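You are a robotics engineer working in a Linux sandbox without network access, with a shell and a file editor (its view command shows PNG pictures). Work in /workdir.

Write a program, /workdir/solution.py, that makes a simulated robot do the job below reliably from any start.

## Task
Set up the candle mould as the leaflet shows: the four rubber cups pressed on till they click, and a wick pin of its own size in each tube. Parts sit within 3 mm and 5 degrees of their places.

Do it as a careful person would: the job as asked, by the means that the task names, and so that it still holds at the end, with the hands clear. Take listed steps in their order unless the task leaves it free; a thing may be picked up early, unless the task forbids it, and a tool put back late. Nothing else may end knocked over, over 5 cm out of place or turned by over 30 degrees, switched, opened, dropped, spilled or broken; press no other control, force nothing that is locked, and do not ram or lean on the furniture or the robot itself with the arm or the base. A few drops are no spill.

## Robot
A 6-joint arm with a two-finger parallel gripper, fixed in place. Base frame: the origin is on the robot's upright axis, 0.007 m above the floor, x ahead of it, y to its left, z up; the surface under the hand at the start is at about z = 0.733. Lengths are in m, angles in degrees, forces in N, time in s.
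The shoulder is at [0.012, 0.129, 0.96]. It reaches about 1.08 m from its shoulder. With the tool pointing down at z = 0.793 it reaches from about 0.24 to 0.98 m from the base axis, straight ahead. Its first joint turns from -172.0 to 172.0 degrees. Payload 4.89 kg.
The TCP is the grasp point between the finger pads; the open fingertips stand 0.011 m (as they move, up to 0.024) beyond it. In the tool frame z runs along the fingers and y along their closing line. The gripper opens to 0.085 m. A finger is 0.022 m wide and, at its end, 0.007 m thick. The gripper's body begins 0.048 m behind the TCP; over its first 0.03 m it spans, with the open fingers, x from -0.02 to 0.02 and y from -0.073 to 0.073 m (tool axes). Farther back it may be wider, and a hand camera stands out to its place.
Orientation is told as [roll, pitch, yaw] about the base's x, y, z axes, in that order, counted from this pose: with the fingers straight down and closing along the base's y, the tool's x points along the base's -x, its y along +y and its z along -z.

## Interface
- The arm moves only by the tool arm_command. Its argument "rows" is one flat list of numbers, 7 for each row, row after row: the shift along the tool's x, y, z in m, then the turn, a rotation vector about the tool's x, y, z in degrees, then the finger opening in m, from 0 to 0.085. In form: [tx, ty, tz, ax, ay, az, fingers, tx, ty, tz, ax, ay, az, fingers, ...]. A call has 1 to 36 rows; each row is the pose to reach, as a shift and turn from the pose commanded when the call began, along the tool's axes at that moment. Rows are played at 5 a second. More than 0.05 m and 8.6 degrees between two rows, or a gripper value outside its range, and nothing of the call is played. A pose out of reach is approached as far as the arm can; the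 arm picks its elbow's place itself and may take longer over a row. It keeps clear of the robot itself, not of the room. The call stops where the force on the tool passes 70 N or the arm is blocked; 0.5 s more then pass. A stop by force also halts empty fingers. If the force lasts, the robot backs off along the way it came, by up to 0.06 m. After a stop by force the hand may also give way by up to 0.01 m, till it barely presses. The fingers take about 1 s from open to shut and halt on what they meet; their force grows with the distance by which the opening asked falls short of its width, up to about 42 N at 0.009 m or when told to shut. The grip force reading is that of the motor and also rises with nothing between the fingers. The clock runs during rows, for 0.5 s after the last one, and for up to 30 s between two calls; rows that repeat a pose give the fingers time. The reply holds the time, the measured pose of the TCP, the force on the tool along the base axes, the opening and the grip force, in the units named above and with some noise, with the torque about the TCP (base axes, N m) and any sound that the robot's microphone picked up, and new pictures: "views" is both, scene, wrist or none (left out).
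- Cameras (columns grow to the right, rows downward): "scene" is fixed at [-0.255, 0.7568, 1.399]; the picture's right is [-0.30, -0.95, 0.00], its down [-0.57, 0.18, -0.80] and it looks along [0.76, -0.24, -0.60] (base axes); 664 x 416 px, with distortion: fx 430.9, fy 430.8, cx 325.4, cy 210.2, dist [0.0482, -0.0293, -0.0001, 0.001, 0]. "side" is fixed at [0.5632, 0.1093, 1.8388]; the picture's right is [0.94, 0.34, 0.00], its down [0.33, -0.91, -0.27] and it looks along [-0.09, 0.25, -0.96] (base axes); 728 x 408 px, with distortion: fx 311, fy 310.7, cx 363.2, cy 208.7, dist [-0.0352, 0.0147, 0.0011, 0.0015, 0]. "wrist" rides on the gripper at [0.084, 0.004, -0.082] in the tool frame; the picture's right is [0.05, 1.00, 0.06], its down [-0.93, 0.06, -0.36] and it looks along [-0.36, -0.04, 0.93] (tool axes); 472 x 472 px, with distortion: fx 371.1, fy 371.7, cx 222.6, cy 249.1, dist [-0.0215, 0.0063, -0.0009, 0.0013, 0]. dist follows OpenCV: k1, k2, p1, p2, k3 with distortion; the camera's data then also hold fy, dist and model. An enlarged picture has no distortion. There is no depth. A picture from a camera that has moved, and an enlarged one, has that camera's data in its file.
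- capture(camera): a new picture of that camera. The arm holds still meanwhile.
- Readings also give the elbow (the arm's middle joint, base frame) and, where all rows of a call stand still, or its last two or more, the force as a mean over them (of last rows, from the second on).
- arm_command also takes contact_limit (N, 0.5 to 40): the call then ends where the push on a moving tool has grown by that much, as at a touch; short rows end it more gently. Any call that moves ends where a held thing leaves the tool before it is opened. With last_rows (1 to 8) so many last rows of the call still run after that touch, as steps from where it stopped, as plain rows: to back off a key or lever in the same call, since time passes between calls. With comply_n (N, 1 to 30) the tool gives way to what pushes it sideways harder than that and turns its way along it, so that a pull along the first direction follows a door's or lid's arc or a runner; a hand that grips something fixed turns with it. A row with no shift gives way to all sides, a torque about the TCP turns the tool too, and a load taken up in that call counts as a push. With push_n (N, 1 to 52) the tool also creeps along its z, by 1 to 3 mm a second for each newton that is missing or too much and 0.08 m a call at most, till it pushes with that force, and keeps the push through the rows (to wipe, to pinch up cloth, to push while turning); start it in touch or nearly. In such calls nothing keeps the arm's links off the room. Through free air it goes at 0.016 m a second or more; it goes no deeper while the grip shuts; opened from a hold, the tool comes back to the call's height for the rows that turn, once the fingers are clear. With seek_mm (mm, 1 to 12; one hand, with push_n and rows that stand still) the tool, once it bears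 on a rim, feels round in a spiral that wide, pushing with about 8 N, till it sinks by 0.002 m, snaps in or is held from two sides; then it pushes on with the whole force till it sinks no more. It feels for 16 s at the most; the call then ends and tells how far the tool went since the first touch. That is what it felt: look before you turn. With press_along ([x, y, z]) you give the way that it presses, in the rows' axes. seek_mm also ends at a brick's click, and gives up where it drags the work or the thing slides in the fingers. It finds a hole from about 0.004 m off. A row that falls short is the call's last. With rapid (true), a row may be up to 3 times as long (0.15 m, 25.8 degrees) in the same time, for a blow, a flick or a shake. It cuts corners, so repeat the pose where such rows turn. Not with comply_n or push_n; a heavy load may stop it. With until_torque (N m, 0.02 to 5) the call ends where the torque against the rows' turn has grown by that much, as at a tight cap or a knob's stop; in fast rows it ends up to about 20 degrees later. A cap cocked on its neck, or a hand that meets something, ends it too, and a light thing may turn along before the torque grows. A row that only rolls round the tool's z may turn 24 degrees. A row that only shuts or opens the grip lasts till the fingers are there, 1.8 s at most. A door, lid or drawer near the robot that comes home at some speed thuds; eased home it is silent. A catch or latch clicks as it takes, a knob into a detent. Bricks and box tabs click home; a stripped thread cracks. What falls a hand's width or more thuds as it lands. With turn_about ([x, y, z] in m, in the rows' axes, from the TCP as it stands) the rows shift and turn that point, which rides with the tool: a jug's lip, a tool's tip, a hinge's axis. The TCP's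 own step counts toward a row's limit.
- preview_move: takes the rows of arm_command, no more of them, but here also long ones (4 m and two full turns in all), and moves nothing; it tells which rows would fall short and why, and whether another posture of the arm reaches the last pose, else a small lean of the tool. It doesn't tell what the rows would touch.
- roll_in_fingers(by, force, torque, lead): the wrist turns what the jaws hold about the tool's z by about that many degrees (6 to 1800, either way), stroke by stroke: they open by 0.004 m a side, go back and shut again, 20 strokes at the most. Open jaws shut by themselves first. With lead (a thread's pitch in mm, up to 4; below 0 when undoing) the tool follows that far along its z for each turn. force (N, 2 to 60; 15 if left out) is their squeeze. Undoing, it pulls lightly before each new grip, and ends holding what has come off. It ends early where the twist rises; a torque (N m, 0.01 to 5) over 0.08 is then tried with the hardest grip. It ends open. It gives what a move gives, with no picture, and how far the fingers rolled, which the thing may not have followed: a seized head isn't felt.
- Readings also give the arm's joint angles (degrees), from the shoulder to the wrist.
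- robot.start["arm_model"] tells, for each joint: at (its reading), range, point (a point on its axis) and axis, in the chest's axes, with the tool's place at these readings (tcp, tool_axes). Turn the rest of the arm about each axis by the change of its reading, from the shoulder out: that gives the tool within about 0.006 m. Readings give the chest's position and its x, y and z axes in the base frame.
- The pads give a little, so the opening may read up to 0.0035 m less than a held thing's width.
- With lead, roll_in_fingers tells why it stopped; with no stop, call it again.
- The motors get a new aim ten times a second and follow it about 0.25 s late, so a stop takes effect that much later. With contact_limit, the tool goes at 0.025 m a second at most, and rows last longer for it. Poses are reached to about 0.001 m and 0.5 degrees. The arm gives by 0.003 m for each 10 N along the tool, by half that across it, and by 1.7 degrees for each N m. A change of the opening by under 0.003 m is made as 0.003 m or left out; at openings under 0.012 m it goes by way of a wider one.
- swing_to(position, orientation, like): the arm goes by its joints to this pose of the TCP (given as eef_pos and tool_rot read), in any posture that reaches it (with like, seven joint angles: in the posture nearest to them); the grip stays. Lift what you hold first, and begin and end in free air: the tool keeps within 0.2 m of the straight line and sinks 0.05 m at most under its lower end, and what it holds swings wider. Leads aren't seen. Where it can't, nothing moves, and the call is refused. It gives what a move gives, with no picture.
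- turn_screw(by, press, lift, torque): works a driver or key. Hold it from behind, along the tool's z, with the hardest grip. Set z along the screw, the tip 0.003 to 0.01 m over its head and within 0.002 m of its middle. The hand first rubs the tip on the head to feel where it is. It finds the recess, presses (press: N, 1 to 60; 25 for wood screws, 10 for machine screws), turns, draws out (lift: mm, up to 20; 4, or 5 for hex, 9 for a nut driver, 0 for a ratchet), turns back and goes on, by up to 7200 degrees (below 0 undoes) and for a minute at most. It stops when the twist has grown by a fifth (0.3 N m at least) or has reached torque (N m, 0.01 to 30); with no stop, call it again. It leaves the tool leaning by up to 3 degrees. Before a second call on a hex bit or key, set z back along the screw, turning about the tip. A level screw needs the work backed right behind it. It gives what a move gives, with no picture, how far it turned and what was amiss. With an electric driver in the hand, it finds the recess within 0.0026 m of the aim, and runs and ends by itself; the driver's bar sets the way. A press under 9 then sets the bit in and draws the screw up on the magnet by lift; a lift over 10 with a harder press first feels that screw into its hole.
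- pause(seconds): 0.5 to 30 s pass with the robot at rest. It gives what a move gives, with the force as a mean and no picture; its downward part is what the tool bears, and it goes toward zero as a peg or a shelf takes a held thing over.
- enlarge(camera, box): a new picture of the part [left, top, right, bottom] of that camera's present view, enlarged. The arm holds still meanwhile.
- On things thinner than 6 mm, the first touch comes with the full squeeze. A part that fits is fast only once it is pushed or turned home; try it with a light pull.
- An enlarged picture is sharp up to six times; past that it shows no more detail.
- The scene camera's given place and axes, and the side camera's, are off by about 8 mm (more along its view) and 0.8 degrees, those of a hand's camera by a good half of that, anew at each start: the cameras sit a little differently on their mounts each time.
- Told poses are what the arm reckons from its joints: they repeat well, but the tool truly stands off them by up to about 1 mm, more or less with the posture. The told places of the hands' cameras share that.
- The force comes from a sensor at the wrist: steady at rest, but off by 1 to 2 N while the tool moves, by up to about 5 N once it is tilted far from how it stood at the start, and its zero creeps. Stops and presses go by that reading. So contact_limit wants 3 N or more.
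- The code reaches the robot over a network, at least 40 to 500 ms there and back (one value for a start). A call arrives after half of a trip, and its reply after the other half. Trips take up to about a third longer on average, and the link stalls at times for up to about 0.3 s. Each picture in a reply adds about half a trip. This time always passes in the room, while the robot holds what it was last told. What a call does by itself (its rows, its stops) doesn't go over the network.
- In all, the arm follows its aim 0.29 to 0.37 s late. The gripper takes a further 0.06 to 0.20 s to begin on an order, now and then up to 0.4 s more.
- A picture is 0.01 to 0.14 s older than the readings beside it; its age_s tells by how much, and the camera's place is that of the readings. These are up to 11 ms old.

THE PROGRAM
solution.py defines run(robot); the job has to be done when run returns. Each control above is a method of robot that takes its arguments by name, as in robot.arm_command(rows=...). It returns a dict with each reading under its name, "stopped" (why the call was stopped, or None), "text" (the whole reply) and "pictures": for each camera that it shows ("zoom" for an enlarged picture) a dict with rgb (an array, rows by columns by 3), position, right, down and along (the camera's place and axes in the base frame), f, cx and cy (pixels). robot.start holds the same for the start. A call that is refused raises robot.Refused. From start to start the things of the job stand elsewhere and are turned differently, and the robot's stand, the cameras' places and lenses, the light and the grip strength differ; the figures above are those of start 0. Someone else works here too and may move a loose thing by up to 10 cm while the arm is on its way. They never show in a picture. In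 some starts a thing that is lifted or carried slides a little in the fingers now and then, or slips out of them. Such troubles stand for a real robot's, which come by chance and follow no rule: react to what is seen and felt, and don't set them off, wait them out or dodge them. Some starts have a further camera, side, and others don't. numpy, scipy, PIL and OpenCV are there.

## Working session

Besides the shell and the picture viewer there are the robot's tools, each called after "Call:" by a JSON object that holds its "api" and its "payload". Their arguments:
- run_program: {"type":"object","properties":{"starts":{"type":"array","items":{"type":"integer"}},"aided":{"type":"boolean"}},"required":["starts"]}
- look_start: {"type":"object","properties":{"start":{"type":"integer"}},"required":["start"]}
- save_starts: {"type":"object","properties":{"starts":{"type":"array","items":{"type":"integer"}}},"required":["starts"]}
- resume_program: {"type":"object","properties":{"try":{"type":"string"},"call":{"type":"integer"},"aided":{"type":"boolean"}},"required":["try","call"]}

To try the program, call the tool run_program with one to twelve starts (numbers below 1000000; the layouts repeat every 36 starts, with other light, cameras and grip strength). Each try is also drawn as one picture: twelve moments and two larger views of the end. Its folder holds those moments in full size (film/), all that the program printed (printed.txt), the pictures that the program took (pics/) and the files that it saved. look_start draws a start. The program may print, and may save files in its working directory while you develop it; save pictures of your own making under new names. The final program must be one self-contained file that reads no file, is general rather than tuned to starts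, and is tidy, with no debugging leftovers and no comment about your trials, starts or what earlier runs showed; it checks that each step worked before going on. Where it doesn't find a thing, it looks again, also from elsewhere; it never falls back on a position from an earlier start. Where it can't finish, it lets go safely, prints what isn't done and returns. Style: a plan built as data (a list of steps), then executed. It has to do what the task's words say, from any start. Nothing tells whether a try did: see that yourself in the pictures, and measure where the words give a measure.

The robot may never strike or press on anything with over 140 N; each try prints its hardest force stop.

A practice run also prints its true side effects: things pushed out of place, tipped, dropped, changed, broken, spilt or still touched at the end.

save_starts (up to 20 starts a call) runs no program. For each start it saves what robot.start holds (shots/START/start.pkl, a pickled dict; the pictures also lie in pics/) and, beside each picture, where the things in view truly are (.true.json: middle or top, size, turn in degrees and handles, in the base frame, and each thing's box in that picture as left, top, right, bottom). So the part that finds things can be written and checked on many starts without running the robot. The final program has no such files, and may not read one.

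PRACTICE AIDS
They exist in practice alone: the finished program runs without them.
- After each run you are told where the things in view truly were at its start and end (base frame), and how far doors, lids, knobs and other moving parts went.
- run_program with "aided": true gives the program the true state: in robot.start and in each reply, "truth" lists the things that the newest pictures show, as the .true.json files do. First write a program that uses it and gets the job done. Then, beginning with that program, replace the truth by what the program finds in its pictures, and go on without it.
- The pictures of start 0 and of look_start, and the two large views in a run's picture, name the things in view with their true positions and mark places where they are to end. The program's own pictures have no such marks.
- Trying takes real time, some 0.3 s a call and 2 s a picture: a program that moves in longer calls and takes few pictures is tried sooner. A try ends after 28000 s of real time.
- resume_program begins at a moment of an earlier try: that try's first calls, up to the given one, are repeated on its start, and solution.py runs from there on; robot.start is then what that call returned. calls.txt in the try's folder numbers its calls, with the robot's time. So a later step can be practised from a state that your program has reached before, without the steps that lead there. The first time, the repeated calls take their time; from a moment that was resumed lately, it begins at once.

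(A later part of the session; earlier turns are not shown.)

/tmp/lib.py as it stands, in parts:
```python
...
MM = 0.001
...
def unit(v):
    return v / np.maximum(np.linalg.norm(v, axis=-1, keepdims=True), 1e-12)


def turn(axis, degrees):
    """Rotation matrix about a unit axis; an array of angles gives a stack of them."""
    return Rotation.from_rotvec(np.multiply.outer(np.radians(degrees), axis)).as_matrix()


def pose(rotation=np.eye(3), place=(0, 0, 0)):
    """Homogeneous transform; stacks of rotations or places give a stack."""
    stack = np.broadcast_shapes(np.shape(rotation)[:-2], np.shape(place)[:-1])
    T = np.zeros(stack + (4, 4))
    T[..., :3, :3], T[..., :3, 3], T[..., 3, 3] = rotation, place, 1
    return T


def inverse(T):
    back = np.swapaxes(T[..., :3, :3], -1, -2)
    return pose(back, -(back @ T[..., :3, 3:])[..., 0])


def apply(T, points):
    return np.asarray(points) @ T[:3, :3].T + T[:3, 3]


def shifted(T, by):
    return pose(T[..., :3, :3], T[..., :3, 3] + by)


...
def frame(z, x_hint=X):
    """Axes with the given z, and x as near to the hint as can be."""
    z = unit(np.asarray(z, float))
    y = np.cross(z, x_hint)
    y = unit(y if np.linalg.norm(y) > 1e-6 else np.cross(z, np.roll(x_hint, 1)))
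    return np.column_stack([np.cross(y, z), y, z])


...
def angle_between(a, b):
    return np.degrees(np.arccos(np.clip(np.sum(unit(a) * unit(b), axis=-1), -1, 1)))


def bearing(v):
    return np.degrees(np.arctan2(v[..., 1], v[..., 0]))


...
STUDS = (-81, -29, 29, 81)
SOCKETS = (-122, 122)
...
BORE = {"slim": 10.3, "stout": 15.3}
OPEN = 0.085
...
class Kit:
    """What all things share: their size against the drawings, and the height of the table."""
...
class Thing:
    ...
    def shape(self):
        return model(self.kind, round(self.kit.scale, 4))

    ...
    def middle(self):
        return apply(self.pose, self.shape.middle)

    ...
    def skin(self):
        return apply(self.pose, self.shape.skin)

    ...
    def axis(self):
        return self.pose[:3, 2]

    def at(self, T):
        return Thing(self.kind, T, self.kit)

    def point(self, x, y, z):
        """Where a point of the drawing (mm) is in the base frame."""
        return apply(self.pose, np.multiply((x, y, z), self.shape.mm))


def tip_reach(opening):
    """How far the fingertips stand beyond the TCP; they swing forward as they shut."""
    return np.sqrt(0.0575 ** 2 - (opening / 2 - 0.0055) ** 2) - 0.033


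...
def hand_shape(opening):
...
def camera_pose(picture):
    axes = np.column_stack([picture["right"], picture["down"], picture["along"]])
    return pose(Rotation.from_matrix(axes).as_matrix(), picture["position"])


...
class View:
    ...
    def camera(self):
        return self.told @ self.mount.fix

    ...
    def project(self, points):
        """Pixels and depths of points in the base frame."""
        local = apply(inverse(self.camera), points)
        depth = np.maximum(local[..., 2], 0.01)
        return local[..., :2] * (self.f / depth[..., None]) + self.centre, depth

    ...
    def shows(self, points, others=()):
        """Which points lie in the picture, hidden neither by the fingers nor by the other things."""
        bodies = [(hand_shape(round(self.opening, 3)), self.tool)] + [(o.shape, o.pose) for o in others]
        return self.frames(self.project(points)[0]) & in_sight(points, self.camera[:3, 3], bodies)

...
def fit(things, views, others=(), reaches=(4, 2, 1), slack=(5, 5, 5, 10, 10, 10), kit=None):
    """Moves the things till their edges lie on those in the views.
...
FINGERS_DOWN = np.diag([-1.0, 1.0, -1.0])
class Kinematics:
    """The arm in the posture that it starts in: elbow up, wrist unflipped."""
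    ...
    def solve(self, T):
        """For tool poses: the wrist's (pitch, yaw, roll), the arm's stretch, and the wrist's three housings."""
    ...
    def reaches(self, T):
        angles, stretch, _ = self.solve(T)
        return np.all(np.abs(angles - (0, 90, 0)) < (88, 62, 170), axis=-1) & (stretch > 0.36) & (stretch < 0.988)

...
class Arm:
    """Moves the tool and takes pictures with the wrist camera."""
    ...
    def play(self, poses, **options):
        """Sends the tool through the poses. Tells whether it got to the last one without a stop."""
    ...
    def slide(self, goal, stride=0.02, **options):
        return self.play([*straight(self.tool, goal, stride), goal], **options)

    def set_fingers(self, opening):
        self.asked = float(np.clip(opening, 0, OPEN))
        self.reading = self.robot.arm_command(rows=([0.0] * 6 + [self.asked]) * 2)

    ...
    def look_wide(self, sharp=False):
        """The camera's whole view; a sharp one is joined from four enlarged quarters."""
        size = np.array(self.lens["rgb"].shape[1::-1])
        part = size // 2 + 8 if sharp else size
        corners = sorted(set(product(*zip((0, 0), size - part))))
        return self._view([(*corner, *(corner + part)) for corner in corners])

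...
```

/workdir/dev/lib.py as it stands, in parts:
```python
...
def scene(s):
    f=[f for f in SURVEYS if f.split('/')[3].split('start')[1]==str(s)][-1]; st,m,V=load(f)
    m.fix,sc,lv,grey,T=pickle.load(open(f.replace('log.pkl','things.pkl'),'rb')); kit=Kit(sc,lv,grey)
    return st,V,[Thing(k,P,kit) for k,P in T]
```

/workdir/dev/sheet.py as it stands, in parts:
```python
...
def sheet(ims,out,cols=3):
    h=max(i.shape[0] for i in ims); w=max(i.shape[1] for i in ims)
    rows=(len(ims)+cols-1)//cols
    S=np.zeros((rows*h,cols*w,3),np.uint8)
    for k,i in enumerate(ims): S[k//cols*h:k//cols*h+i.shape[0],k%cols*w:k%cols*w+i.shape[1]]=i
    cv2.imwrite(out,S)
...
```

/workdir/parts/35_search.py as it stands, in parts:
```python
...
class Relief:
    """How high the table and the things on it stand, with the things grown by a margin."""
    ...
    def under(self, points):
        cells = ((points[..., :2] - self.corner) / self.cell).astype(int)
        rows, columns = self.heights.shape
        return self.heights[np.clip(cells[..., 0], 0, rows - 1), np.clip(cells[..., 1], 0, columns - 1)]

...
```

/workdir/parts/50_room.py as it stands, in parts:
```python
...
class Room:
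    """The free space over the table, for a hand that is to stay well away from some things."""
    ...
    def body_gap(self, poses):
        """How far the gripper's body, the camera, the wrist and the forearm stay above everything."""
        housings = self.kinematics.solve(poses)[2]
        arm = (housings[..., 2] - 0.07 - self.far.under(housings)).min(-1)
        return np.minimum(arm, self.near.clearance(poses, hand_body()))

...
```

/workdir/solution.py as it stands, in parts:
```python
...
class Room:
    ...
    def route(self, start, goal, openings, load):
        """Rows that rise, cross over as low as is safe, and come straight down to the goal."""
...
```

```bash
cd /workdir && cat dev/exp1.py dev/t7.py dev/sheet.py; ls runs/012_start32 runs/013_start50; cat runs/012_start32/printed.txt | head -30; cat shots/3/pics/*scene*.true.json | head -c 2500
```

```text
import sys,pickle,time
def run(robot):
    sys.stdout=open('out.txt','w',buffering=1); np.set_printoptions(suppress=True)
    A=Arm(robot); A.ROWS_PER_CALL=36; TR=robot.start['truth']; K=A.kinematics
    def say(tag):
        r=A.reading; extra=[l for l in r['text'].split('\n') if l.split(':')[0] not in('time_s','eef_pos','tool_rot','force','wrist_torque','grip_width','gripper_force','joint angles','elbow','chest position','chest axes','mean force') and 'joints allow' not in l]
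        print(tag,r['time_s'],'z %.1f'%((r['eef_pos'][2]-z0)*1000),r['force'],r['grip_width'],r['gripper_force'],r['stopped'],extra,[k for k in r if k not in robot.start and k[:4] not in('mean','join')])
    b=[t for t in TR if 'base' in t['name']][0]; z0=b['foot_top_z'][0]; kit=Kit(b['size'][0]/.28,z0); mm=kit.scale*MM
    B=Thing('base',pose(turn(Z,b['yaw']),[*b['centre'][:2],z0]),kit)
    def travel(T):
        a=A.tool; h=z0+0.26; a1=shifted(a,Z*(h-a[2,3])); b1=shifted(T,Z*(h-T[2,3]))
        while K.solve(a1)[1]>.985: a1=shifted(a1,-unit(a1[:3,3]*(1,1,0))*.01)
        while K.solve(b1)[1]>.985: b1=shifted(b1,-unit(b1[:3,3]*(1,1,0))*.01)
        assert A.play([*straight(a,a1),a1]); assert A.play([*K.sweep(A.tool,b1),b1]),A.reading['text']; assert A.play([*straight(A.tool,T),T,T]),A.reading['text']
    def down(p,yaw):
        C=[pose(turn(Z,yaw+k)@FINGERS_DOWN,p) for k in(0,180)]
        return min(C,key=lambda T:abs(K.solve(T)[0][2]))
    def pick(t,yaw,w,tipz,sq=0.004):
        T=down([*t['centre'][:2],t['foot_top_z'][0]+tipz+tip_reach(w)],yaw); A.asked=w+0.012
        travel(shifted(T,Z*.04))
        t=min([o for o in robot.capture(camera='wrist')['truth'] if o['name']==t['name']],key=lambda o:np.linalg.norm(np.subtract(o['centre'],t['centre']))); T[:2,3]=t['centre'][:2]; A.slide(shifted(T,Z*.04))
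        A.slide(T,contact_limit=6); say('at'); A.set_fingers(w-sq); say('grip %.4f'%w)
    def truth(name):
        r=robot.capture(camera='wrist'); 
        for t in r['truth']:
            if name in t['name'] and np.linalg.norm(t['centre']-B.middle)<.2 or 'base' in t['name']: print('   ',t['name'],(apply(inverse(B.pose),t['centre'])/mm).round(1),t['tilt'],t['yaw'])
    cups=[t for t in TR if 'cup' in t['name']]
    cups=[c for c in cups if min(np.linalg.norm(np.subtract(c['centre'],o['centre'])[:2]) for o in TR if o is not c)>0.045]
    for c,x,err in zip(cups,(-29,29,81,-81),(0.0015,-0.001,0.002,0.003)):
        w=22*mm; pick(c,bearing(np.array(c['centre']))+90,w,0.006,.0033); A.reading=robot.pause(seconds=1)
        T=down(B.point(x,0,12)+Z*(0.006+tip_reach(w))+X*err,b['yaw']); travel(shifted(T,Z*.015)); say('hover'); A.look_at(B.point(x,0,20)[None],.03)
        A.slide(shifted(T,-Z*.003),.002,contact_limit=4); say('touch')
        p0=A.tool[:3,3]; A.play([A.tool]*3,push_n=25,seek_mm=4); say('seek'); print('moved',(A.tool[:3,3]-p0)*1000,'from stud',(A.tool[:3,3]-T[:3,3]+X*err)*1000)
        A.set_fingers(w+.012); say('open'); A.slide(shifted(T,Z*.04)); A.look_at(B.point(x,0,20)[None],.03); truth('cup')
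    for u,x in zip([t for t in TR if 'upright' in t['name']],SOCKETS):
        w=14*mm; pick(u,u['yaw'],w,0.075,.009)
        T=down(B.point(x,0,12)+Z*(0.075+tip_reach(w)),b['yaw']+90); travel(shifted(T,Z*.028)); say('hover'); A.look_wide()
        A.slide(shifted(T,-Z*.003),.002,contact_limit=4); say('touch, want %.1f'%((T[2,3]-z0)*1000))
        if A.tool[2,3]>T[2,3]+.003:
            A.play([A.tool]*3,push_n=10,seek_mm=4); say('seek')
        A.set_fingers(w+.012); say('open'); A.slide(shifted(T,Z*.06)); truth('upright')
    for u in [t for t in TR if 'rail' in t['name']]:
        w=52*mm; pick(u,u['yaw'],w,-0.003,.009)
        T=down(B.point(0,0,102)+Z*(-0.003+tip_reach(w)),b['yaw']); travel(shifted(T,Z*.028)); say('hover'); A.look_wide()
        A.slide(shifted(T,-Z*.003),.002,contact_limit=4); say('touch, want %.1f'%((T[2,3]-z0)*1000)); print(A.reading['wrist_torque'])
        if A.tool[2,3]>T[2,3]+.003:
            A.play([A.tool]*3,push_n=10,seek_mm=4); say('seek'); print(A.reading['wrist_torque'])
        A.set_fingers(w+.012); say('open'); A.slide(shifted(T,Z*.06)); truth('rail')
    for u,x in zip([t for t in TR if 'stout pewter' in t['name']],(-29,29)):
        w=33.6*mm; pick(u,bearing(np.array(u['centre'])),w,98*mm)
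        T=down(B.point(x,0,22)+Z*(98*mm+tip_reach(w)),b['yaw']); travel(shifted(T,Z*.10)); say('hover'); A.look_wide()
        A.slide(shifted(T,-Z*.003),.005,contact_limit=4); say('touch, want %.1f'%((T[2,3]-z0)*1000))
        A.set_fingers(w+.012); say('open'); A.slide(shifted(T,Z*.06)); truth('stout pewter')
exec(open('dev/lib.py').read())
sel=[f for f in SURVEYS if f.split('/')[3].split('start')[1] in sys.argv[1].split(',') or sys.argv[1] in('a','b') and SURVEYS.index(f)%2==(sys.argv[1]=='b')]
def fmt(t): return '%s(%.2f %.2f %.2f %.0f)'%(t.kind,*t.note)
for f in sel:
    if '004_start14' in f: continue
    st,m,V=load(f); t0=time.time(); views=[v for n,v in V if n=='survey']
    B=gauge_base([v for n,v in V if n!='rack'],0.733); kit=B.kit; known=[B]; DEBUG.clear()
    def area(r0,r1,w): return lambda p:(np.abs(np.hypot(p[:,0],p[:,1])-(r0+r1)/2)<(r1-r0)/2)&(np.abs(bearing(p)-bearing(B.middle))<w)
    known+=search([Thing('leaflet',pose(),kit)],views,known,area(.95,1.3,35))
    for k in('rail','rack','tray'): known+=search([Thing(k,pose(),kit)],views,known,area(.58,1.08,45))
    t1=time.time(); n0=len(known)
    views=[v for n,v in V]
    kinds=['cup']*4+['upright','slim tube','stout tube','slim pin','stout pin']*2
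    known+=search([Thing(k,pose(),kit) for k in kinds],views,known,area(.48,1.18,52))
    name=f.split('/')[3].split('start')[1]; TR=st['truth']
    def match(t):
        c=[(np.linalg.norm(t.middle-o['centre'])*1000,abs(angle_between(t.axis,Z)-o['tilt'])) for o in TR if NAMES[o['name']]==t.kind]
        return min(c) if c else (999,0)
    good=lambda t:match(t)[0]<9 and match(t)[1]<22
    G=[t for t in known[n0:] if good(t)]; w=min(G,key=lambda t:t.merit)
    print(name,'%.0f+%.0fs'%(t1-t0,time.time()-t1),'base %.1f'%match(B)[0],' '.join('%.1f'%t.merit for t in known[1:n0]),'%.0f'%(bearing(known[1].pose[:3,1])-bearing(known[1].middle)),'| good',len(G),'err %.1f %.0f'%tuple(np.max([match(t) for t in G],axis=0)),'weakest %.2f'%w.merit,fmt(w),
      'false',*['%.2f '%mm+fmt(e[0]) for mm,e in sorted(DEBUG[-1],key=lambda e:-e[0]) if min(np.linalg.norm(e[0].middle-o['centre']) for o in TR)>.06][:1])
    for t in known[n0:]:
        if not good(t): print('    BAD',fmt(t),'%.2f'%t.merit,t.middle.round(3),round(angle_between(t.axis,Z)),np.round(match(t)))
    for o in TR[1:]:
        if not any(t.kind==NAMES[o['name']] and good(t) and np.linalg.norm(t.middle-o['centre'])<.009 for t in known): print('    MISSED',o['name'],o['centre'],o['tilt'],[('%.2f'%mm,fmt(e[0]),round(angle_between(e[0].axis,Z))) for mm,e in DEBUG[-1] if e[0].kind==NAMES[o['name']] and np.linalg.norm(e[0].middle-o['centre'])<.02])
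    pickle.dump((m.fix,kit.scale,kit.level,kit.grey,[(t.kind,t.pose) for t in known]),open(f.replace('log.pkl','things.pkl'),'wb'))
import pickle,sys,cv2,numpy as np
def sheet(ims,out,cols=3):
    h=max(i.shape[0] for i in ims); w=max(i.shape[1] for i in ims)
    rows=(len(ims)+cols-1)//cols
    S=np.zeros((rows*h,cols*w,3),np.uint8)
    for k,i in enumerate(ims): S[k//cols*h:k//cols*h+i.shape[0],k%cols*w:k%cols*w+i.shape[1]]=i
    cv2.imwrite(out,S)
if __name__=='__main__':
    L=pickle.load(open(sys.argv[1],'rb'))
    idx=eval(sys.argv[2]); ims=[]
    for k in idx:
        im=L[k][1]['rgb'][:,:,::-1].copy(); cv2.putText(im,f'{k} {L[k][0]}',(4,14),0,0.5,(0,255,255),1); ims.append(im)
    sheet(ims,sys.argv[3],int(sys.argv[4]) if len(sys.argv)>4 else 3)
runs/012_start32:
calls.txt
film
film.png
out.txt
pics
printed.txt
solution.py

runs/013_start50:
calls.txt
film
film.png
log.pkl
out.txt
pics
printed.txt
solution.py
things.pkl
{"time_s": 0.0, "things": [{"name": "candle mould base", "centre": [0.711, 0.503, 0.752], "size": [0.26, 0.084, 0.03], "yaw": -152.0, "tilt": 0, "foot_top_z": [0.737, 0.767], "box": [346, 185, 443, 239]}, {"name": "oak upright", "centre": [0.34, 0.779, 0.796], "size": [0.047, 0.013, 0.102], "yaw": 131.0, "tilt": 0, "foot_top_z": [0.745, 0.847], "box": [261, 122, 276, 152]}, {"name": "oak upright", "centre": [0.425, 0.681, 0.796], "size": [0.047, 0.013, 0.102], "yaw": 131.0, "tilt": 0, "foot_top_z": [0.745, 0.847], "box": [286, 141, 301, 171]}, {"name": "holed rail", "centre": [0.437, 0.778, 0.758], "size": [0.26, 0.048, 0.011], "yaw": -49.0, "tilt": 0, "foot_top_z": [0.752, 0.763], "box": [273, 127, 334, 172]}, {"name": "slim pewter tube", "centre": [0.726, 0.339, 0.755], "size": [0.028, 0.028, 0.104], "yaw": -131.0, "tilt": 90, "foot_top_z": [0.741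, 0.769], "box": [387, 241, 427, 268]}, {"name": "slim wick pin", "centre": [0.784, 0.226, 0.775], "size": [0.022, 0.022, 0.057], "yaw": 83.0, "tilt": 2, "foot_top_z": [0.746, 0.804], "box": [437, 281, 447, 292]}, {"name": "stout pewter tube", "centre": [0.804, 0.054, 0.789], "size": [0.037, 0.037, 0.104], "yaw": -124.0, "tilt": 0, "foot_top_z": [0.737, 0.841], "box": [459, 342, 486, 381]}, {"name": "stout wick pin", "centre": [0.949, 0.26, 0.748], "size": [0.032, 0.032, 0.057], "yaw": -18.0, "tilt": 68, "foot_top_z": [0.717, 0.779], "box": [502, 279, 519, 293]}, {"name": "stout pewter tube", "centre": [0.852, 0.098, 0.789], "size": [0.037, 0.037, 0.104], "yaw": -24.0, "tilt": 0, "foot_top_z": [0.737, 0.841], "box": [480, 320, 507, 358]}, {"name": "stout wick pin", "centre": [0.785, 0.121, 0.748], "size": [0.032, 0.032, 0.057], "yaw": 49.0, "tilt": 68, "foot_top_z": [0.721, 0.776], "box": [436, 335, 463, 353]}, {"name": "slim pewter tube", "centre": [0.696, 0.171, 0.749], "size": [0.028, 0.028, 0.104], "yaw": -136.0, "tilt": 86, "foot_top_z": [0.729, 0.768], "box": [379, 300, 423, 338]}, {"name": "slim wick pin", "centre": [0.617, 0.276, 0.752], "size": [0.022, 0.022, 0.057], "yaw": -34.0, "tilt": 111, "foot_top_z": [0.731, 0.772], "box": [355, 267, 369, 289]}, {"name": "rubber cup", "centre": [0.253, 0.884, 0.745], "size": [0.02, 0.02, 0.015], "yaw": -51.0, "tilt": 0, "foot_top_z": [0.737, 0.752], "box": [246, 130, 252, 137]}, {"name": "rubber cup", "centre": [0.362, 0.649, 0.752], "size": [0.02, 0.02, 0.015], "yaw": -6.0, "tilt": 0, "foot_top_z": [0.745, 0.76], "box": [269, 172, 276, 180]}, {"name": "rubber cu
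```

View /workdir/start0/pics/000_scene.png

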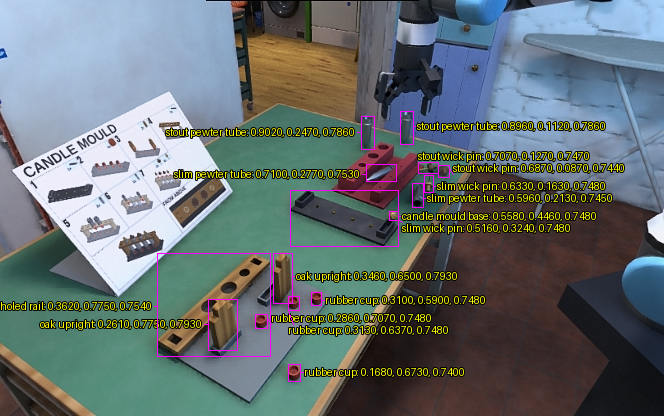

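View /workdir/runs/012_start32/film.png

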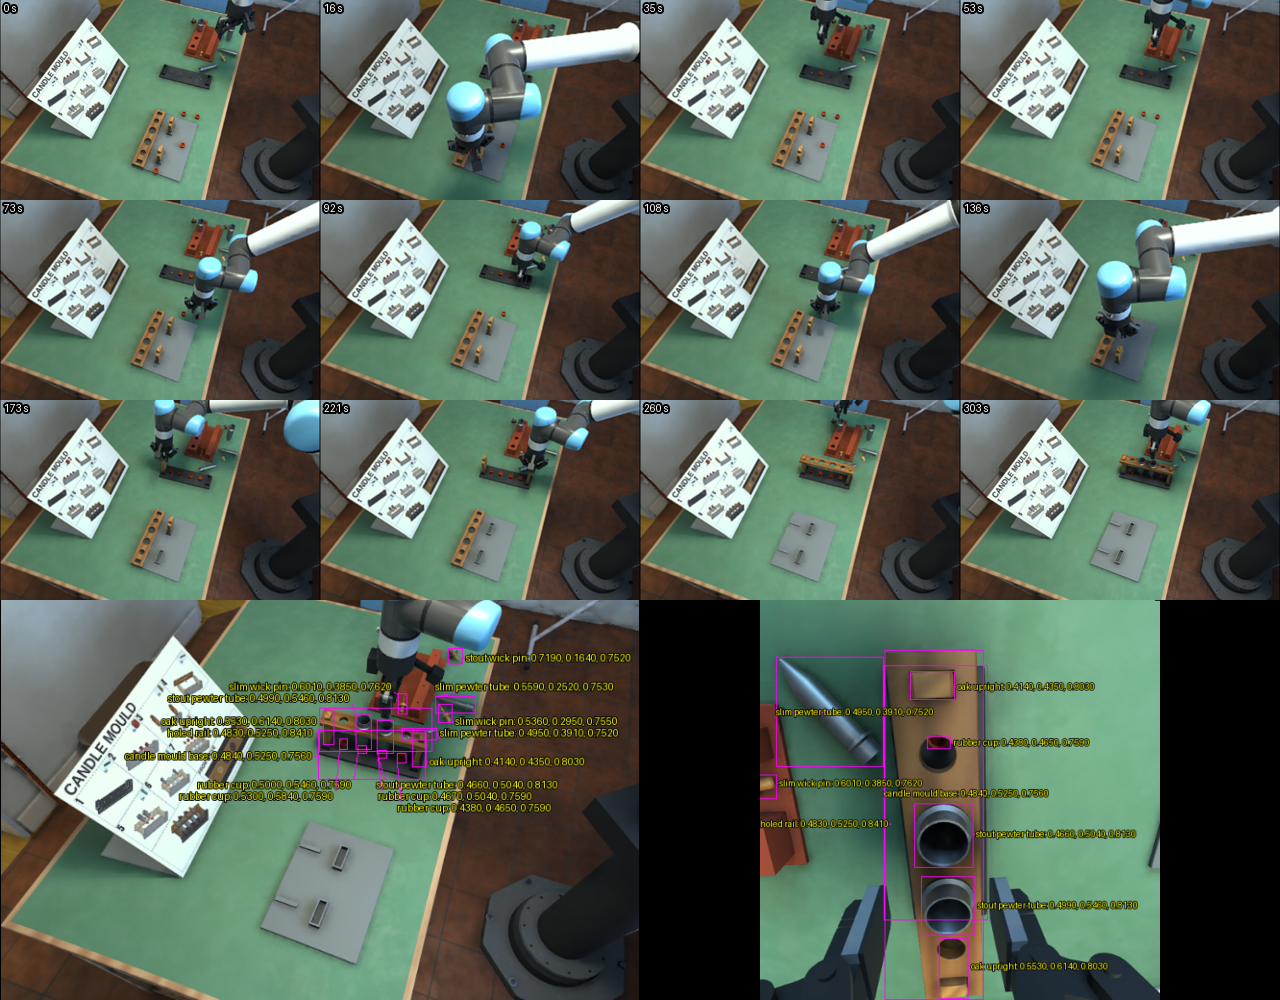

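```bash
cd /workdir && cat > parts/60_grasps.py <<'EOF'
# ---------------------------------------------------------------- taking hold

class Hold(NamedTuple):
    """A stretch of a thing's axis where the pads may take it: the width there and the heights (mm).

    spin turns the pads round the axis. Only a firm hold will do for fitting the thing.
    """
    width: float
    low: float
    high: float
    spin: float = 0
    cost: float = 0
    firm: bool = True


HOLDS = {
    "cup": [Hold(22, 8.5, 16), Hold(22, 3, 13, cost=0.5, firm=False)],
    "upright": [Hold(13.7, 78, 98), Hold(49.6, 70, 88, spin=90, cost=0.4), Hold(23.8, 92, 108, spin=90, cost=1.2),
                Hold(49.6, 40, 60, spin=90, firm=False), Hold(13.7, 10, 30, firm=False)],
    "rail": [Hold(52, 0, 12)],
    **{f"{size} tube": [Hold(2 * bore + 3, 97, 112), Hold(2 * bore + 1.4, 58, 76, firm=False),
                        Hold(2 * bore + 1.4, 30, 46, cost=0.5, firm=False)] for size, bore in BORE.items()},
    **{f"{size} pin": [Hold(12, 45, 59), Hold(2 * bore + 3.4, 40, 43, cost=1, firm=False)]
       for size, bore in BORE.items()},
}
ROUND = ("cup", "tube", "pin")
RELEASE_GAP = 0.010
APPROACH = 0.045


@lru_cache(maxsize=None)
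def grips(shape, hold):
    """Poses of the tool on a shape that take it by a hold, each with a cost for how little of it the pads cover."""
    width = hold.width * shape.mm
    tip = tip_reach(width)
    line = np.outer(np.linspace(hold.low, hold.high, 16), Z) * shape.mm
    offsets = np.array([(x, 0, tip / MM - depth) for x in range(-10, 11) for depth in range(2, 18)]) * MM
    found = []
    for lean in range(-180, 180, 10):
        R = turn(Z, hold.spin) @ turn(Y, lean) @ FINGERS_DOWN
        held, body = ((points - line.mean(0)) @ R + offsets[:, None] for points in (line, shape.skin[::2]))
        cover = np.clip(np.minimum(11 * MM - np.abs(held[..., 0]), tip - held[..., 2]) / (3 * MM), 0, 1).mean(1)
        aside, wide, beyond = np.abs(body[..., 0]), np.abs(body[..., 1]) > width / 2 + 0.5 * MM, body[..., 2] - tip
        fouled = (wide & (aside < 12.5 * MM) & (beyond < 1.5 * MM)) | ((aside < 0.04) & (beyond < -0.045))
        costs = hold.cost + 4 * (1 - cover) + (np.abs(offsets[:, 0]) / 30 + (tip - offsets[:, 2]) / 100) / MM
        kept = []
        for k in np.argsort(costs):
            apart = all(np.linalg.norm(offsets[k] - offsets[j]) > 2.9 * MM for j in kept)
            deeper = bool(kept) and offsets[k, 2] < offsets[kept[0], 2] - 2.5 * MM
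            if cover[k] > 0.5 and apart and not deeper and not fouled[k].any():
                kept.append(k)
        found += [(pose(R, line.mean(0) - R @ offsets[k]), costs[k], width) for k in kept]
    return found


class Site:
    """The room round one place: how far a point is, sideways, from anything that stands about as high."""

    HALF, HEIGHT, AMPLE = 120, 170, 6

    def __init__(self, things, centre):
        level = things[0].kit.level
        self.corner = np.r_[centre[:2] - self.HALF * MM, level]
        ground = self.corner[:2] + (np.moveaxis(np.indices((2 * self.HALF,) * 2), 0, -1) + 0.5) * MM
        heights = (Relief(things, level, 0, MM).under(ground) - level) / MM
        self.gaps = np.array([np.minimum(cv2.distanceTransform(np.uint8(heights + 1.5 < z), cv2.DIST_L2, 3) - 0.5,
                                         self.AMPLE) for z in range(self.HEIGHT)], np.float16)
        self.gaps[:, [0, -1]] = self.gaps[:, :, [0, -1]] = self.gaps[-1] = self.AMPLE

    def gap(self, poses, opening):
        """For each tool pose, the least room (mm) round the fingers."""
        points = hand_shape(round(opening, 3)).skin @ np.swapaxes(poses[:, :3, :3], 1, 2) + poses[:, None, :3, 3]
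        cells = np.clip((points - self.corner) / MM, 0, np.roll(self.gaps.shape, -1) - 1).astype(int)
        return self.gaps[cells[..., 2], cells[..., 0], cells[..., 1]].min(1).astype(float)


def tightness(gap):
    return np.where(gap > 0.4, 6 / np.maximum(gap, 0.4) - 1, np.inf)


def effort(poses, rise, kinematics, most_tilt):
    """A cost for coming straight down to each tool pose from some height; infinite where the arm can't."""
    raised = shifted(poses, Z * rise)
    stretch = kinematics.solve(raised)[1]
    tilt, cant = angle_between(poses[..., :3, 2], -Z), angle_between(poses[..., :3, 1], Z) - 90
    possible = kinematics.reaches(poses) & kinematics.reaches(raised) & (stretch < 0.988)
    cost = (tilt / 42) ** 2 + (cant / 15) ** 2 + 25 * np.maximum(stretch - 0.95, 0)
    return np.where(possible & (tilt < most_tilt) & (np.abs(cant) < 35), cost, np.inf)


def spins(thing):
    """The turns round its axis that leave a thing as it is."""
    return pose(turn(Z, np.arange(0, 360, 10 if thing.family in ROUND else 180)))


class Move(NamedTuple):
    """A way to carry a thing: the tool's pose on it, its width there, the opening to come with, and where it goes."""
    cost: float
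    thing: Thing = None
    grip: np.ndarray = None
    width: float = 0
    opening: float = 0
    goal: np.ndarray = None


def plan_move(thing, goals, rise, others, kinematics, fitting):
    """The cheapest way to take a thing and lower it, by some way, to one of the goals. They lie close together."""
    if thing.family in ROUND:
        thing.pose = pose(frame(thing.axis, Z), thing.pose[:3, 3])
    choices = [grip for hold in HOLDS[thing.kind] if hold.firm or not fitting for grip in grips(thing.shape, hold)]
    on_thing = spins(thing) @ np.array([T for T, _, _ in choices])[:, None]
    picks = thing.pose @ on_thing
    places = np.concatenate([goal @ on_thing for goal in goals], axis=1)
    pick_costs = effort(picks, APPROACH, kinematics, 58)
    place_costs = effort(places, rise, kinematics, 36 if fitting and thing.kind == "cup" else 75)
    bounds = pick_costs.min(1) + place_costs.min(1) + [cost for _, cost, _ in choices]
    room = Room(others + [thing], kinematics)
    around, between = Site(others + [thing], thing.middle), Site(others, thing.middle)
    there = Site(others, thing.at(goals[0]).middle)
    best = Move(np.inf)
    for k in np.argsort(bounds):
        if bounds[k] >= best.cost:
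            break
        _, cost, width = choices[k]
        i = np.flatnonzero(pick_costs[k] < best.cost)
        i = i[(between.gap(picks[k, i], width) > 0.4) & (room.body_gap(picks[k, i]) > 0.006)]
        if not len(i):
            continue
        openings = np.minimum(width + np.array([14, 22, 32, 9, 6, 4]) * MM, OPEN)
        taking = pick_costs[k, i] + [tightness(around.gap(picks[k, i], opening)) for opening in openings]
        j = np.flatnonzero(cost + taking.min() + place_costs[k] < best.cost)
        j = j[room.body_gap(places[k, j]) > 0.006]
        if not len(j):
            continue
        gaps = np.minimum(there.gap(places[k, j], width), there.gap(places[k, j], width + RELEASE_GAP))
        leaving = place_costs[k, j] + tightness(gaps)
        cost += taking.min() + leaving.min()
        if cost < best.cost:
            opening, pick = np.unravel_index(taking.argmin(), taking.shape)
            grip = on_thing[k, i[pick]]
            best = Move(cost, thing, grip, width, openings[opening], places[k, j[leaving.argmin()]] @ inverse(grip))
    return best


EOF
cat > dev/t10.py <<'EOF'
exec(open('dev/lib.py').read())
SIZES=dict(zip(STUDS,("slim","stout","stout","slim")))
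PL=[('cup',x,11.7,0,20) for x in STUDS]+[('upright',x,11.7,90,32) for x in SOCKETS]+[('rail',0,101.7,0,32)]+[(SIZES[x]+' tube',x,21.7,0,104) for x in(-29,29,-81,81)]+[(SIZES[x]+' pin',x,93.7,0,50) for x in(-29,29,-81,81)]
for s in sys.argv[1].split(','):
    st,V,T=scene(s); K=Kinematics(st); B=T[0]; loose=[t for t in T if t.family in('cup','upright','rail','tube','pin')]; out=[]; t0=time.time()
    for kind,x,z,yaw,rise in PL:
        goal=pose(B.pose[:3,:3]@turn(Z,yaw),B.point(x,0,z)); C=[t for t in loose if t.kind==kind]
        m=min((plan_move(t,[goal],rise*MM,[o for o in T if o is not t],K,True) for t in C),key=lambda m:m.cost)
        t=m.thing or C[0]; tag=kind[:2]+kind.split()[-1][0]
        d=lambda m:'%.1f/%.0f/%.0f/o%.0f'%(m.cost,angle_between((t.pose@m.grip)[:3,2],-Z),angle_between((m.goal@m.grip)[:3,2],-Z),(m.opening-m.width)/MM) if m.thing else 'NONE'
        txt='%s:%.1f'%(tag,m.cost) if m.cost<3 else '%s[%.0f]:%s'%(tag,angle_between(t.axis,Z),d(m))
        if m.cost>6:
            spot=turn(Z,bearing(B.middle))@X*0.5; G=[]
            for yaw in(40,70,100,-40,-70,-100):
                R=turn(Z,bearing(-spot)+yaw)@turn(Y,{'slim pin':74.6,'stout pin':68,'cup':0,'upright':0,'rail':0}.get(kind,86)); P=(t.shape.skin-t.shape.middle)@R.T
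                G.append(pose(R,spot-R@t.shape.middle+Z*(B.kit.level-P[:,2].min())))
            m=plan_move(t,G,.045,[o for o in T if o is not t],K,False); txt+='>>'+d(m)+(str(t.middle.round(3).tolist()) if m.cost>7 else '')
        out.append(txt); t.pose=goal; loose.remove(t)
    print(s,'%.0fs'%(time.time()-t0),*[o for o in out if not o.split(':')[1].startswith('0.')])
EOF
(python dev/t10.py 1,4,21,36,38,39,41,42 > /tmp/a.txt 2>&1 & python dev/t10.py 43,44,45,46,47,48,49,50,51 > /tmp/b.txt 2>&1; wait); cat /tmp/a.txt /tmp/b.txt
```

```text
1 15s cuc[1]:NONE>>NONE[0.299, 0.806, 0.755] stt:1.2 slt[87]:3.0/27/60/o22 slt[87]:NONE>>NONE[0.69, 0.354, 0.759] stp[69]:4.7/9/70/o32 stp[124]:NONE>>1.9/24/32/o22 slp[75]:4.8/11/70/o22 slp[111]:NONE>>1.4/21/15/o14
4 18s cuc:1.2 cuc[0]:NONE>>NONE[0.386, 0.688, 0.751] stt:1.2 stt[86]:NONE>>2.7/34/34/o22 slt:2.9 slt[86]:NONE>>NONE[0.767, 0.32, 0.755] stp:2.3 stp[124]:NONE>>2.5/17/42/o22 slp[110]:NONE>>1.4/20/15/o22 slp[109]:NONE>>NONE[0.816, 0.254, 0.757]
21 12s cuc:1.1 stt:1.2 slt[87]:3.9/17/70/o22 slt[90]:NONE>>4.0/10/4/o9 stp:2.3 stp:2.3 slp[138]:NONE>>NONE[0.582, 0.401, 0.768] slp[60]:NONE>>1.2/10/5/o22
36 15s cuc:1.2 cuc[1]:NONE>>4.6/49/50/o14 slt[87]:4.8/17/70/o14 slt[85]:NONE>>NONE[0.712, 0.276, 0.752] stp[69]:3.0/29/40/o32 stp:2.6 slp[110]:NONE>>1.9/40/5/o22 slp[110]:NONE>>NONE[0.517, 0.323, 0.748]
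38 15s cuc[1]:NONE>>NONE[0.326, 0.739, 0.758] upu:1.0 stt:2.2 slt[86]:3.3/36/50/o22 slt[87]:NONE>>NONE[0.773, 0.335, 0.762] stp:2.3 stp:2.4 slp[110]:NONE>>8.0/40/5/o6[0.647, 0.413, 0.757] slp[109]:NONE>>NONE[0.734, 0.273, 0.764]
39 11s upu:1.0 slt[87]:3.4/27/60/o22 slt[90]:NONE>>1.2/10/14/o22 stp[69]:4.3/12/60/o32 stp[68]:4.7/20/50/o14 slp[110]:NONE>>1.4/20/15/o22
41 13s cuc:2.2 stt:1.6 stt:1.6 slt[84]:NONE>>0.1/4/6/o22 slt[90]:NONE>>0.1/0/4/o14 stp[68]:4.2/12/60/o32 stp[68]:6.5/10/70/o32>>1.3/8/8/o22 slp[110]:NONE>>1.4/20/15/o22
42 14s cuc[0]:NONE>>NONE[0.386, 0.673, 0.76] stt:2.1 slt[89]:3.5/29/60/o22 stp:2.4 stp:2.8 slp[111]:NONE>>2.2/9/35/o22 slp[110]:NONE>>1.4/20/15/o22
43 16s cuc[1]:NONE>>NONE[0.341, 0.723, 0.746] stt:1.6 slt[86]:NONE>>0.1/4/4/o22 slt[86]:NONE>>NONE[0.714, 0.415, 0.749] stp:2.5 stp[68]:3.8/2/70/o32 slp[111]:NONE>>1.4/21/15/o22 slp[110]:NONE>>NONE[0.705, 0.332, 0.752]
44 14s cuc[1]:NONE>>6.1/40/40/o6 slt[86]:4.9/36/50/o14 stp:2.3 slp[111]:NONE>>1.4/21/15/o14 slp[112]:NONE>>NONE[0.768, 0.221, 0.757]
45 12s cuc:1.1 slt[86]:3.4/36/50/o22 slt[87]:3.4/27/60/o22 stp[68]:5.6/2/70/o14 stp[75]:7.4/23/60/o9>>5.3/20/2/o9 slp[110]:NONE>>1.8/0/35/o14 slp[110]:NONE>>1.4/20/15/o22
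46 13s slt[86]:NONE>>0.9/11/4/o14 slt[86]:NONE>>NONE[0.64, 0.366, 0.767] stp[68]:3.6/12/60/o32 stp[68]:NONE>>NONE[0.709, 0.265, 0.767] slp[110]:NONE>>1.4/20/15/o22 slp[110]:NONE>>2.4/0/35/o22
47 12s cuc:1.3 stt:1.1 slt[87]:NONE>>2.7/10/4/o22 stp:2.1 stp:2.4 slp[110]:NONE>>1.4/20/15/o22 slp[111]:NONE>>1.4/21/15/o32
48 15s cuc:1.1 cuc[0]:NONE>>NONE[0.427, 0.706, 0.765] stt:1.2 slt[87]:3.3/27/60/o22 slt[86]:NONE>>NONE[0.765, 0.282, 0.768] stp:2.4 stp:2.4 slp[110]:NONE>>1.4/20/15/o14 slp[110]:NONE>>3.7/13/45/o9
49 12s slt[87]:3.3/27/60/o22 slt[87]:NONE>>NONE[0.731, 0.346, 0.76] stp[68]:NONE>>NONE[1.028, 0.262, 0.751] stp[68]:NONE>>NONE[0.884, 0.204, 0.759] slp[110]:NONE>>1.4/20/15/o22 slp[111]:NONE>>NONE[0.794, 0.273, 0.762]
50 12s cuc:1.3 slt[86]:4.8/19/70/o22 slt[86]:3.6/26/60/o14 stp[68]:5.4/10/70/o14 stp[60]:NONE>>4.8/30/38/o22 slp[90]:NONE>>NONE[0.665, -0.117, 0.742] slp[90]:NONE>>NONE[0.624, -0.167, 0.749]
51 13s upu[90]:NONE>>NONE[0.283, 1.145, 0.748] slt[86]:4.0/26/60/o22 slt[87]:NONE>>0.2/3/4/o22 stp:2.8 stp[68]:5.5/8/60/o9 slp[110]:NONE>>NONE[0.617, 0.453, 0.756] slp[111]:NONE>>1.4/21/15/o14
```

```bash
cd /workdir && cat dev/t9.py; cat > dev/t9.py <<'EOF'
exec(open('dev/lib.py').read())
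ims=[]
for s,p in eval(sys.argv[1]):
    st,V,T=scene(s); p=np.array(p)
    V=[v for n,v in V if v.shows(p[None]+[[0,0,0],[.02,0,0],[-.02,0,0],[0,.02,0],[0,-.02,0]]).all()]
    v=min(V,key=lambda v:angle_between(v.camera[:3,3]-p,Z)+60*np.linalg.norm(v.camera[:3,3]-p))
    c,d=v.project(p); h=0.075*v.f/d; k=300/(2*h)
    im=cv2.warpAffine(v.rgb[:,:,::-1].copy(),np.column_stack([np.eye(2)*k,-(c-h)*k]),(300,300),flags=cv2.INTER_CUBIC)
    cv2.putText(im,'%s %.0f'%(s,angle_between(v.camera[:3,3]-p,Z)),(4,14),0,.5,(0,255,255)); ims.append(im)
sheet(ims,'v/x.png',5)
EOF
python dev/t9.py "[(1,[0.299,0.806,0.755]),(4,[0.386,0.688,0.751]),(38,[0.326,0.739,0.758]),(42,[0.386,0.673,0.76]),(43,[0.341,0.723,0.746]),(1,[0.69,0.354,0.759]),(4,[0.767,0.32,0.755]),(36,[0.712,0.276,0.752]),(38,[0.773,0.335,0.762]),(46,[0.64,0.366,0.767]),(4,[0.816,0.254,0.757]),(21,[0.582,0.401,0.768]),(36,[0.517,0.323,0.748]),(38,[0.734,0.273,0.764]),(43,[0.705,0.332,0.752]),(44,[0.768,0.221,0.757]),(46,[0.709,0.265,0.767]),(49,[0.884,0.204,0.759]),(50,[0.665,-0.117,0.742]),(51,[0.617,0.453,0.756])]"
```

```text
exec(open('dev/lib.py').read())
ims=[]
for s,c in eval(sys.argv[1]):
    st,V,T=scene(s); c=np.array(c)
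    vs=sorted([v for n,v in V if n in('survey','rack')],key=lambda v:np.linalg.norm(v.camera[:2,3]-c[:2])+1-v.shows(c[None])[0])[:3]
    ims.append([cv2.resize(cv2.getRectSubPix(draw(v,T,T,size=906),(170,170),tuple(v.project(c)[0])),(250,250),interpolation=cv2.INTER_CUBIC) for v in vs])
sheet(sum(ims,[]),'v/x.png',6)
```

View /workdir/v/x.png

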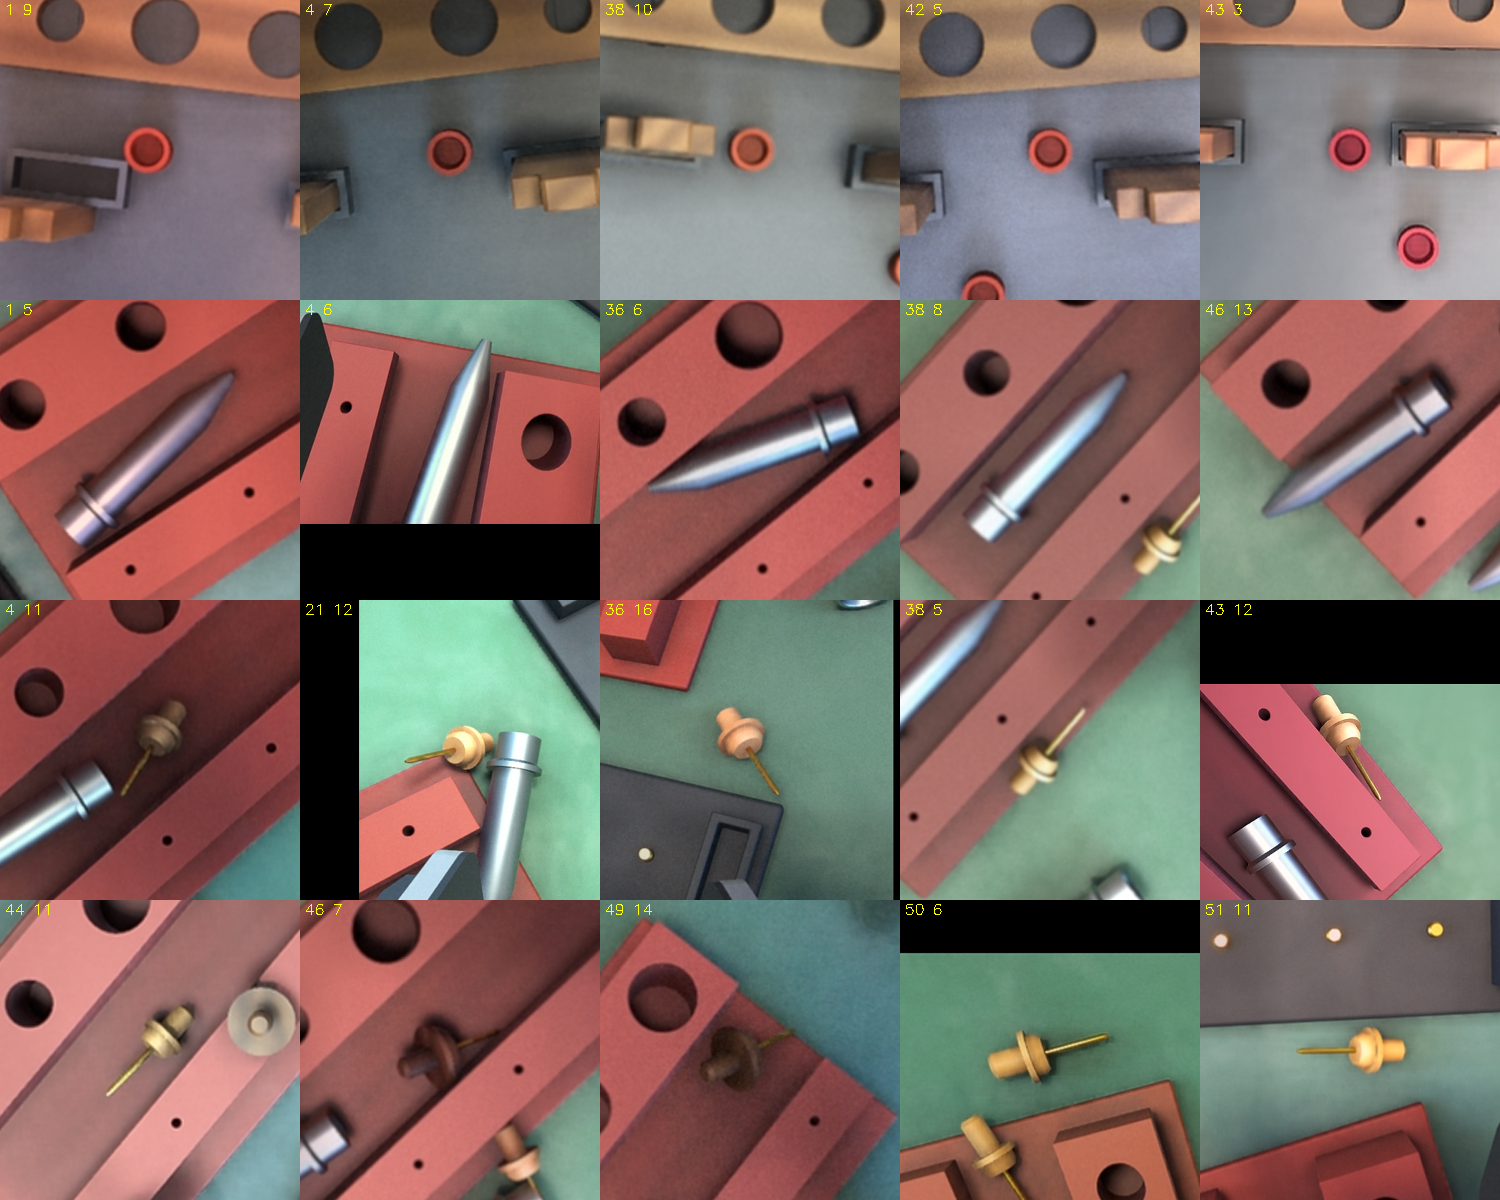

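```bash
cd /workdir && cat > /tmp/mk.py <<'EOF'
exec(open('dev/lib.py').read())
for s in (39,41,42,43,45,46,47,48):
    st,V,T=scene(s); R=[t for t in T if t.kind=='rack'][0]; p=R.point(0,120,0)
    print(s,np.hypot(*p[:2]).round(2),min(np.linalg.norm(t.skin-p,axis=1).min() for t in T if t is not R).round(3),st['pictures']['scene']['position'])
print(st['arm_model']['range'])
EOF
python /tmp/mk.py; cat dev/exp2.py
```

```text
39 0.94 0.083 [ 0.8482 -0.1141  1.6401]
41 0.97 0.067 [-0.1497  0.7275  1.5677]
42 0.98 0.107 [-0.1673  0.5989  1.4471]
43 0.97 0.069 [-0.3302  0.6691  1.3165]
45 0.89 0.098 [-0.132   0.7582  1.5749]
46 0.88 0.103 [-0.2214  0.8418  1.5439]
47 0.9 0.111 [-0.1029  0.8292  1.6008]
48 0.94 0.102 [0.0003 0.792  1.6068]
[[-170.0, 170.0], [-95.0, 112.0], [0.0, 0.0], [2.0, 164.0], [-66.0, 273.0], [-170.0, 170.0], [-175.0, 175.0]]
import sys,pickle,time
def run(robot):
    sys.stdout=open('out.txt','w',buffering=1); np.set_printoptions(suppress=True)
    r=robot.capture(camera='wrist'); robot.start['pictures']=r['pictures']
    A=Arm.__new__(Arm); A.robot,A.reading,A.asked=robot,robot.start,.0324; A.lens=r['pictures']['wrist']; A.mount=Mount(inverse(A.tool) @ camera_pose(A.lens), pose())
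    def say(tag):
        r=A.reading; print(tag,r['time_s'],r['eef_pos'],r['force'],r['grip_width'],r['gripper_force'],r['stopped'],r.get('heard'))
    T=A.tool
    for w in(.0174,.0164,.0154,.0144,.012):
        A.set_fingers(w); say('grip %.4f'%w)
        for k in range(3): A.reading=robot.pause(seconds=.7); say('   ')
        A.slide(shifted(T,Z*.03),.01); say('  lift'); A.look_at(apply(A.tool,[[0,0,.022]]),.03)
        A.slide(T,.01,contact_limit=5); say('  down'); A.set_fingers(.0324)
```

```bash
cd /workdir && cat > /tmp/mk.py <<'EOF'
exec(open('dev/lib.py').read())
st,V,T=scene(47); k=T[0].kit
print('FIX=np.array(%r)\nKIT=Kit(%r,%r,np.array(%r))\nTH=[Thing(k,np.array(P),KIT) for k,P in %r]'%(V[0][1].mount.fix.tolist(),k.scale,k.level,k.grey.tolist(),[(t.kind,t.pose.tolist()) for t in T]))
EOF
cat > dev/exp3.py <<'EOF'
import sys,pickle,time
def run(robot):
    sys.stdout=open('out.txt','w',buffering=1); np.set_printoptions(suppress=True)
    A=Arm(robot); K=A.kinematics; A.mount.fix=FIX; room=Room(TH,K); R=[t for t in TH if t.kind=='rack'][0]; mm=R.shape.mm; L=[]
    def go(T): assert A.play([*room.route(A.tool,T,[OPEN],np.zeros((0,3))),T]),A.reading['text']
    A.asked=0.024; tip=tip_reach(.024)
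    def at(t,depth): return pose(R.pose[:3,:3]@FINGERS_DOWN,R.point(0,76,48.5)+R.pose[:3,1]*(t+.012)+Z*(tip-depth))
    def look():
        go(at(-.012,-.09)); v=A.look_wide(); fit([R],[v],TH,reaches=(8,4,2,1),slack=(5,5,.3,.01,.01,3)); return v
    look(); t=0.005
    for depth in (3,8,13,18,22,26,30,34,38,42,46):
        d=depth*MM
        if d>48.5*mm-.002: d=48.5*mm-.002
        go(at(.036,-.01)); A.slide(at(.036,d),contact_limit=5); A.slide(at(t-.0015,d),.004,contact_limit=3); P=A.tool; r=A.reading
        A.slide(at(.036,d)); y0=R.point(0,76,0); look()
        t=(P[:3,3]-R.point(0,76,0))@R.pose[:3,1]-r['grip_width']/2
        print('depth %.1f thick %.1f moved %.1f'%(d/MM,t/MM,np.linalg.norm(y0-R.point(0,76,0))/MM),r['force'],bool(r['stopped']),r['grip_width'])
    p=robot.start['pictures']['scene']; C=camera_pose(p); c=apply(C,[0.05,-.1,.42]); d=unit(c-C[:3,3]); h=unit(d*(1,1,0))
    z=unit(-Z+d*(d@Z))
    for w,sp in((.024,0),(.024,90),(.085,90),(.085,0),(.006,0)):
        cands=[pose(frame(z,h)@turn(Z,sp+k),c+z*.04) for k in(0,180)]; T=min(cands,key=lambda T:abs(K.solve(T)[0][2])); A.asked=w; print(K.solve(T)[:2]); go(T); A.set_fingers(w)
        for back,half in((.02,.075),(.1,.16)):
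            q=apply(inverse(C),T[:3,3]-z*back); u=q[:2]/q[2]*p['f']+(p['cx'],p['cy']); n=half/q[2]*p['f']
            L.append((A.tool,A.opening,robot.enlarge(camera='scene',box=[int(max(x,0)) for x in(*(u-n),*(u+n))])['pictures']['zoom']))
    pickle.dump(L,open('hand.pkl','wb'))
EOF
(cat parts/*.py; python /tmp/mk.py; cat dev/exp3.py) > solution.py
```

```text
(no output)
```

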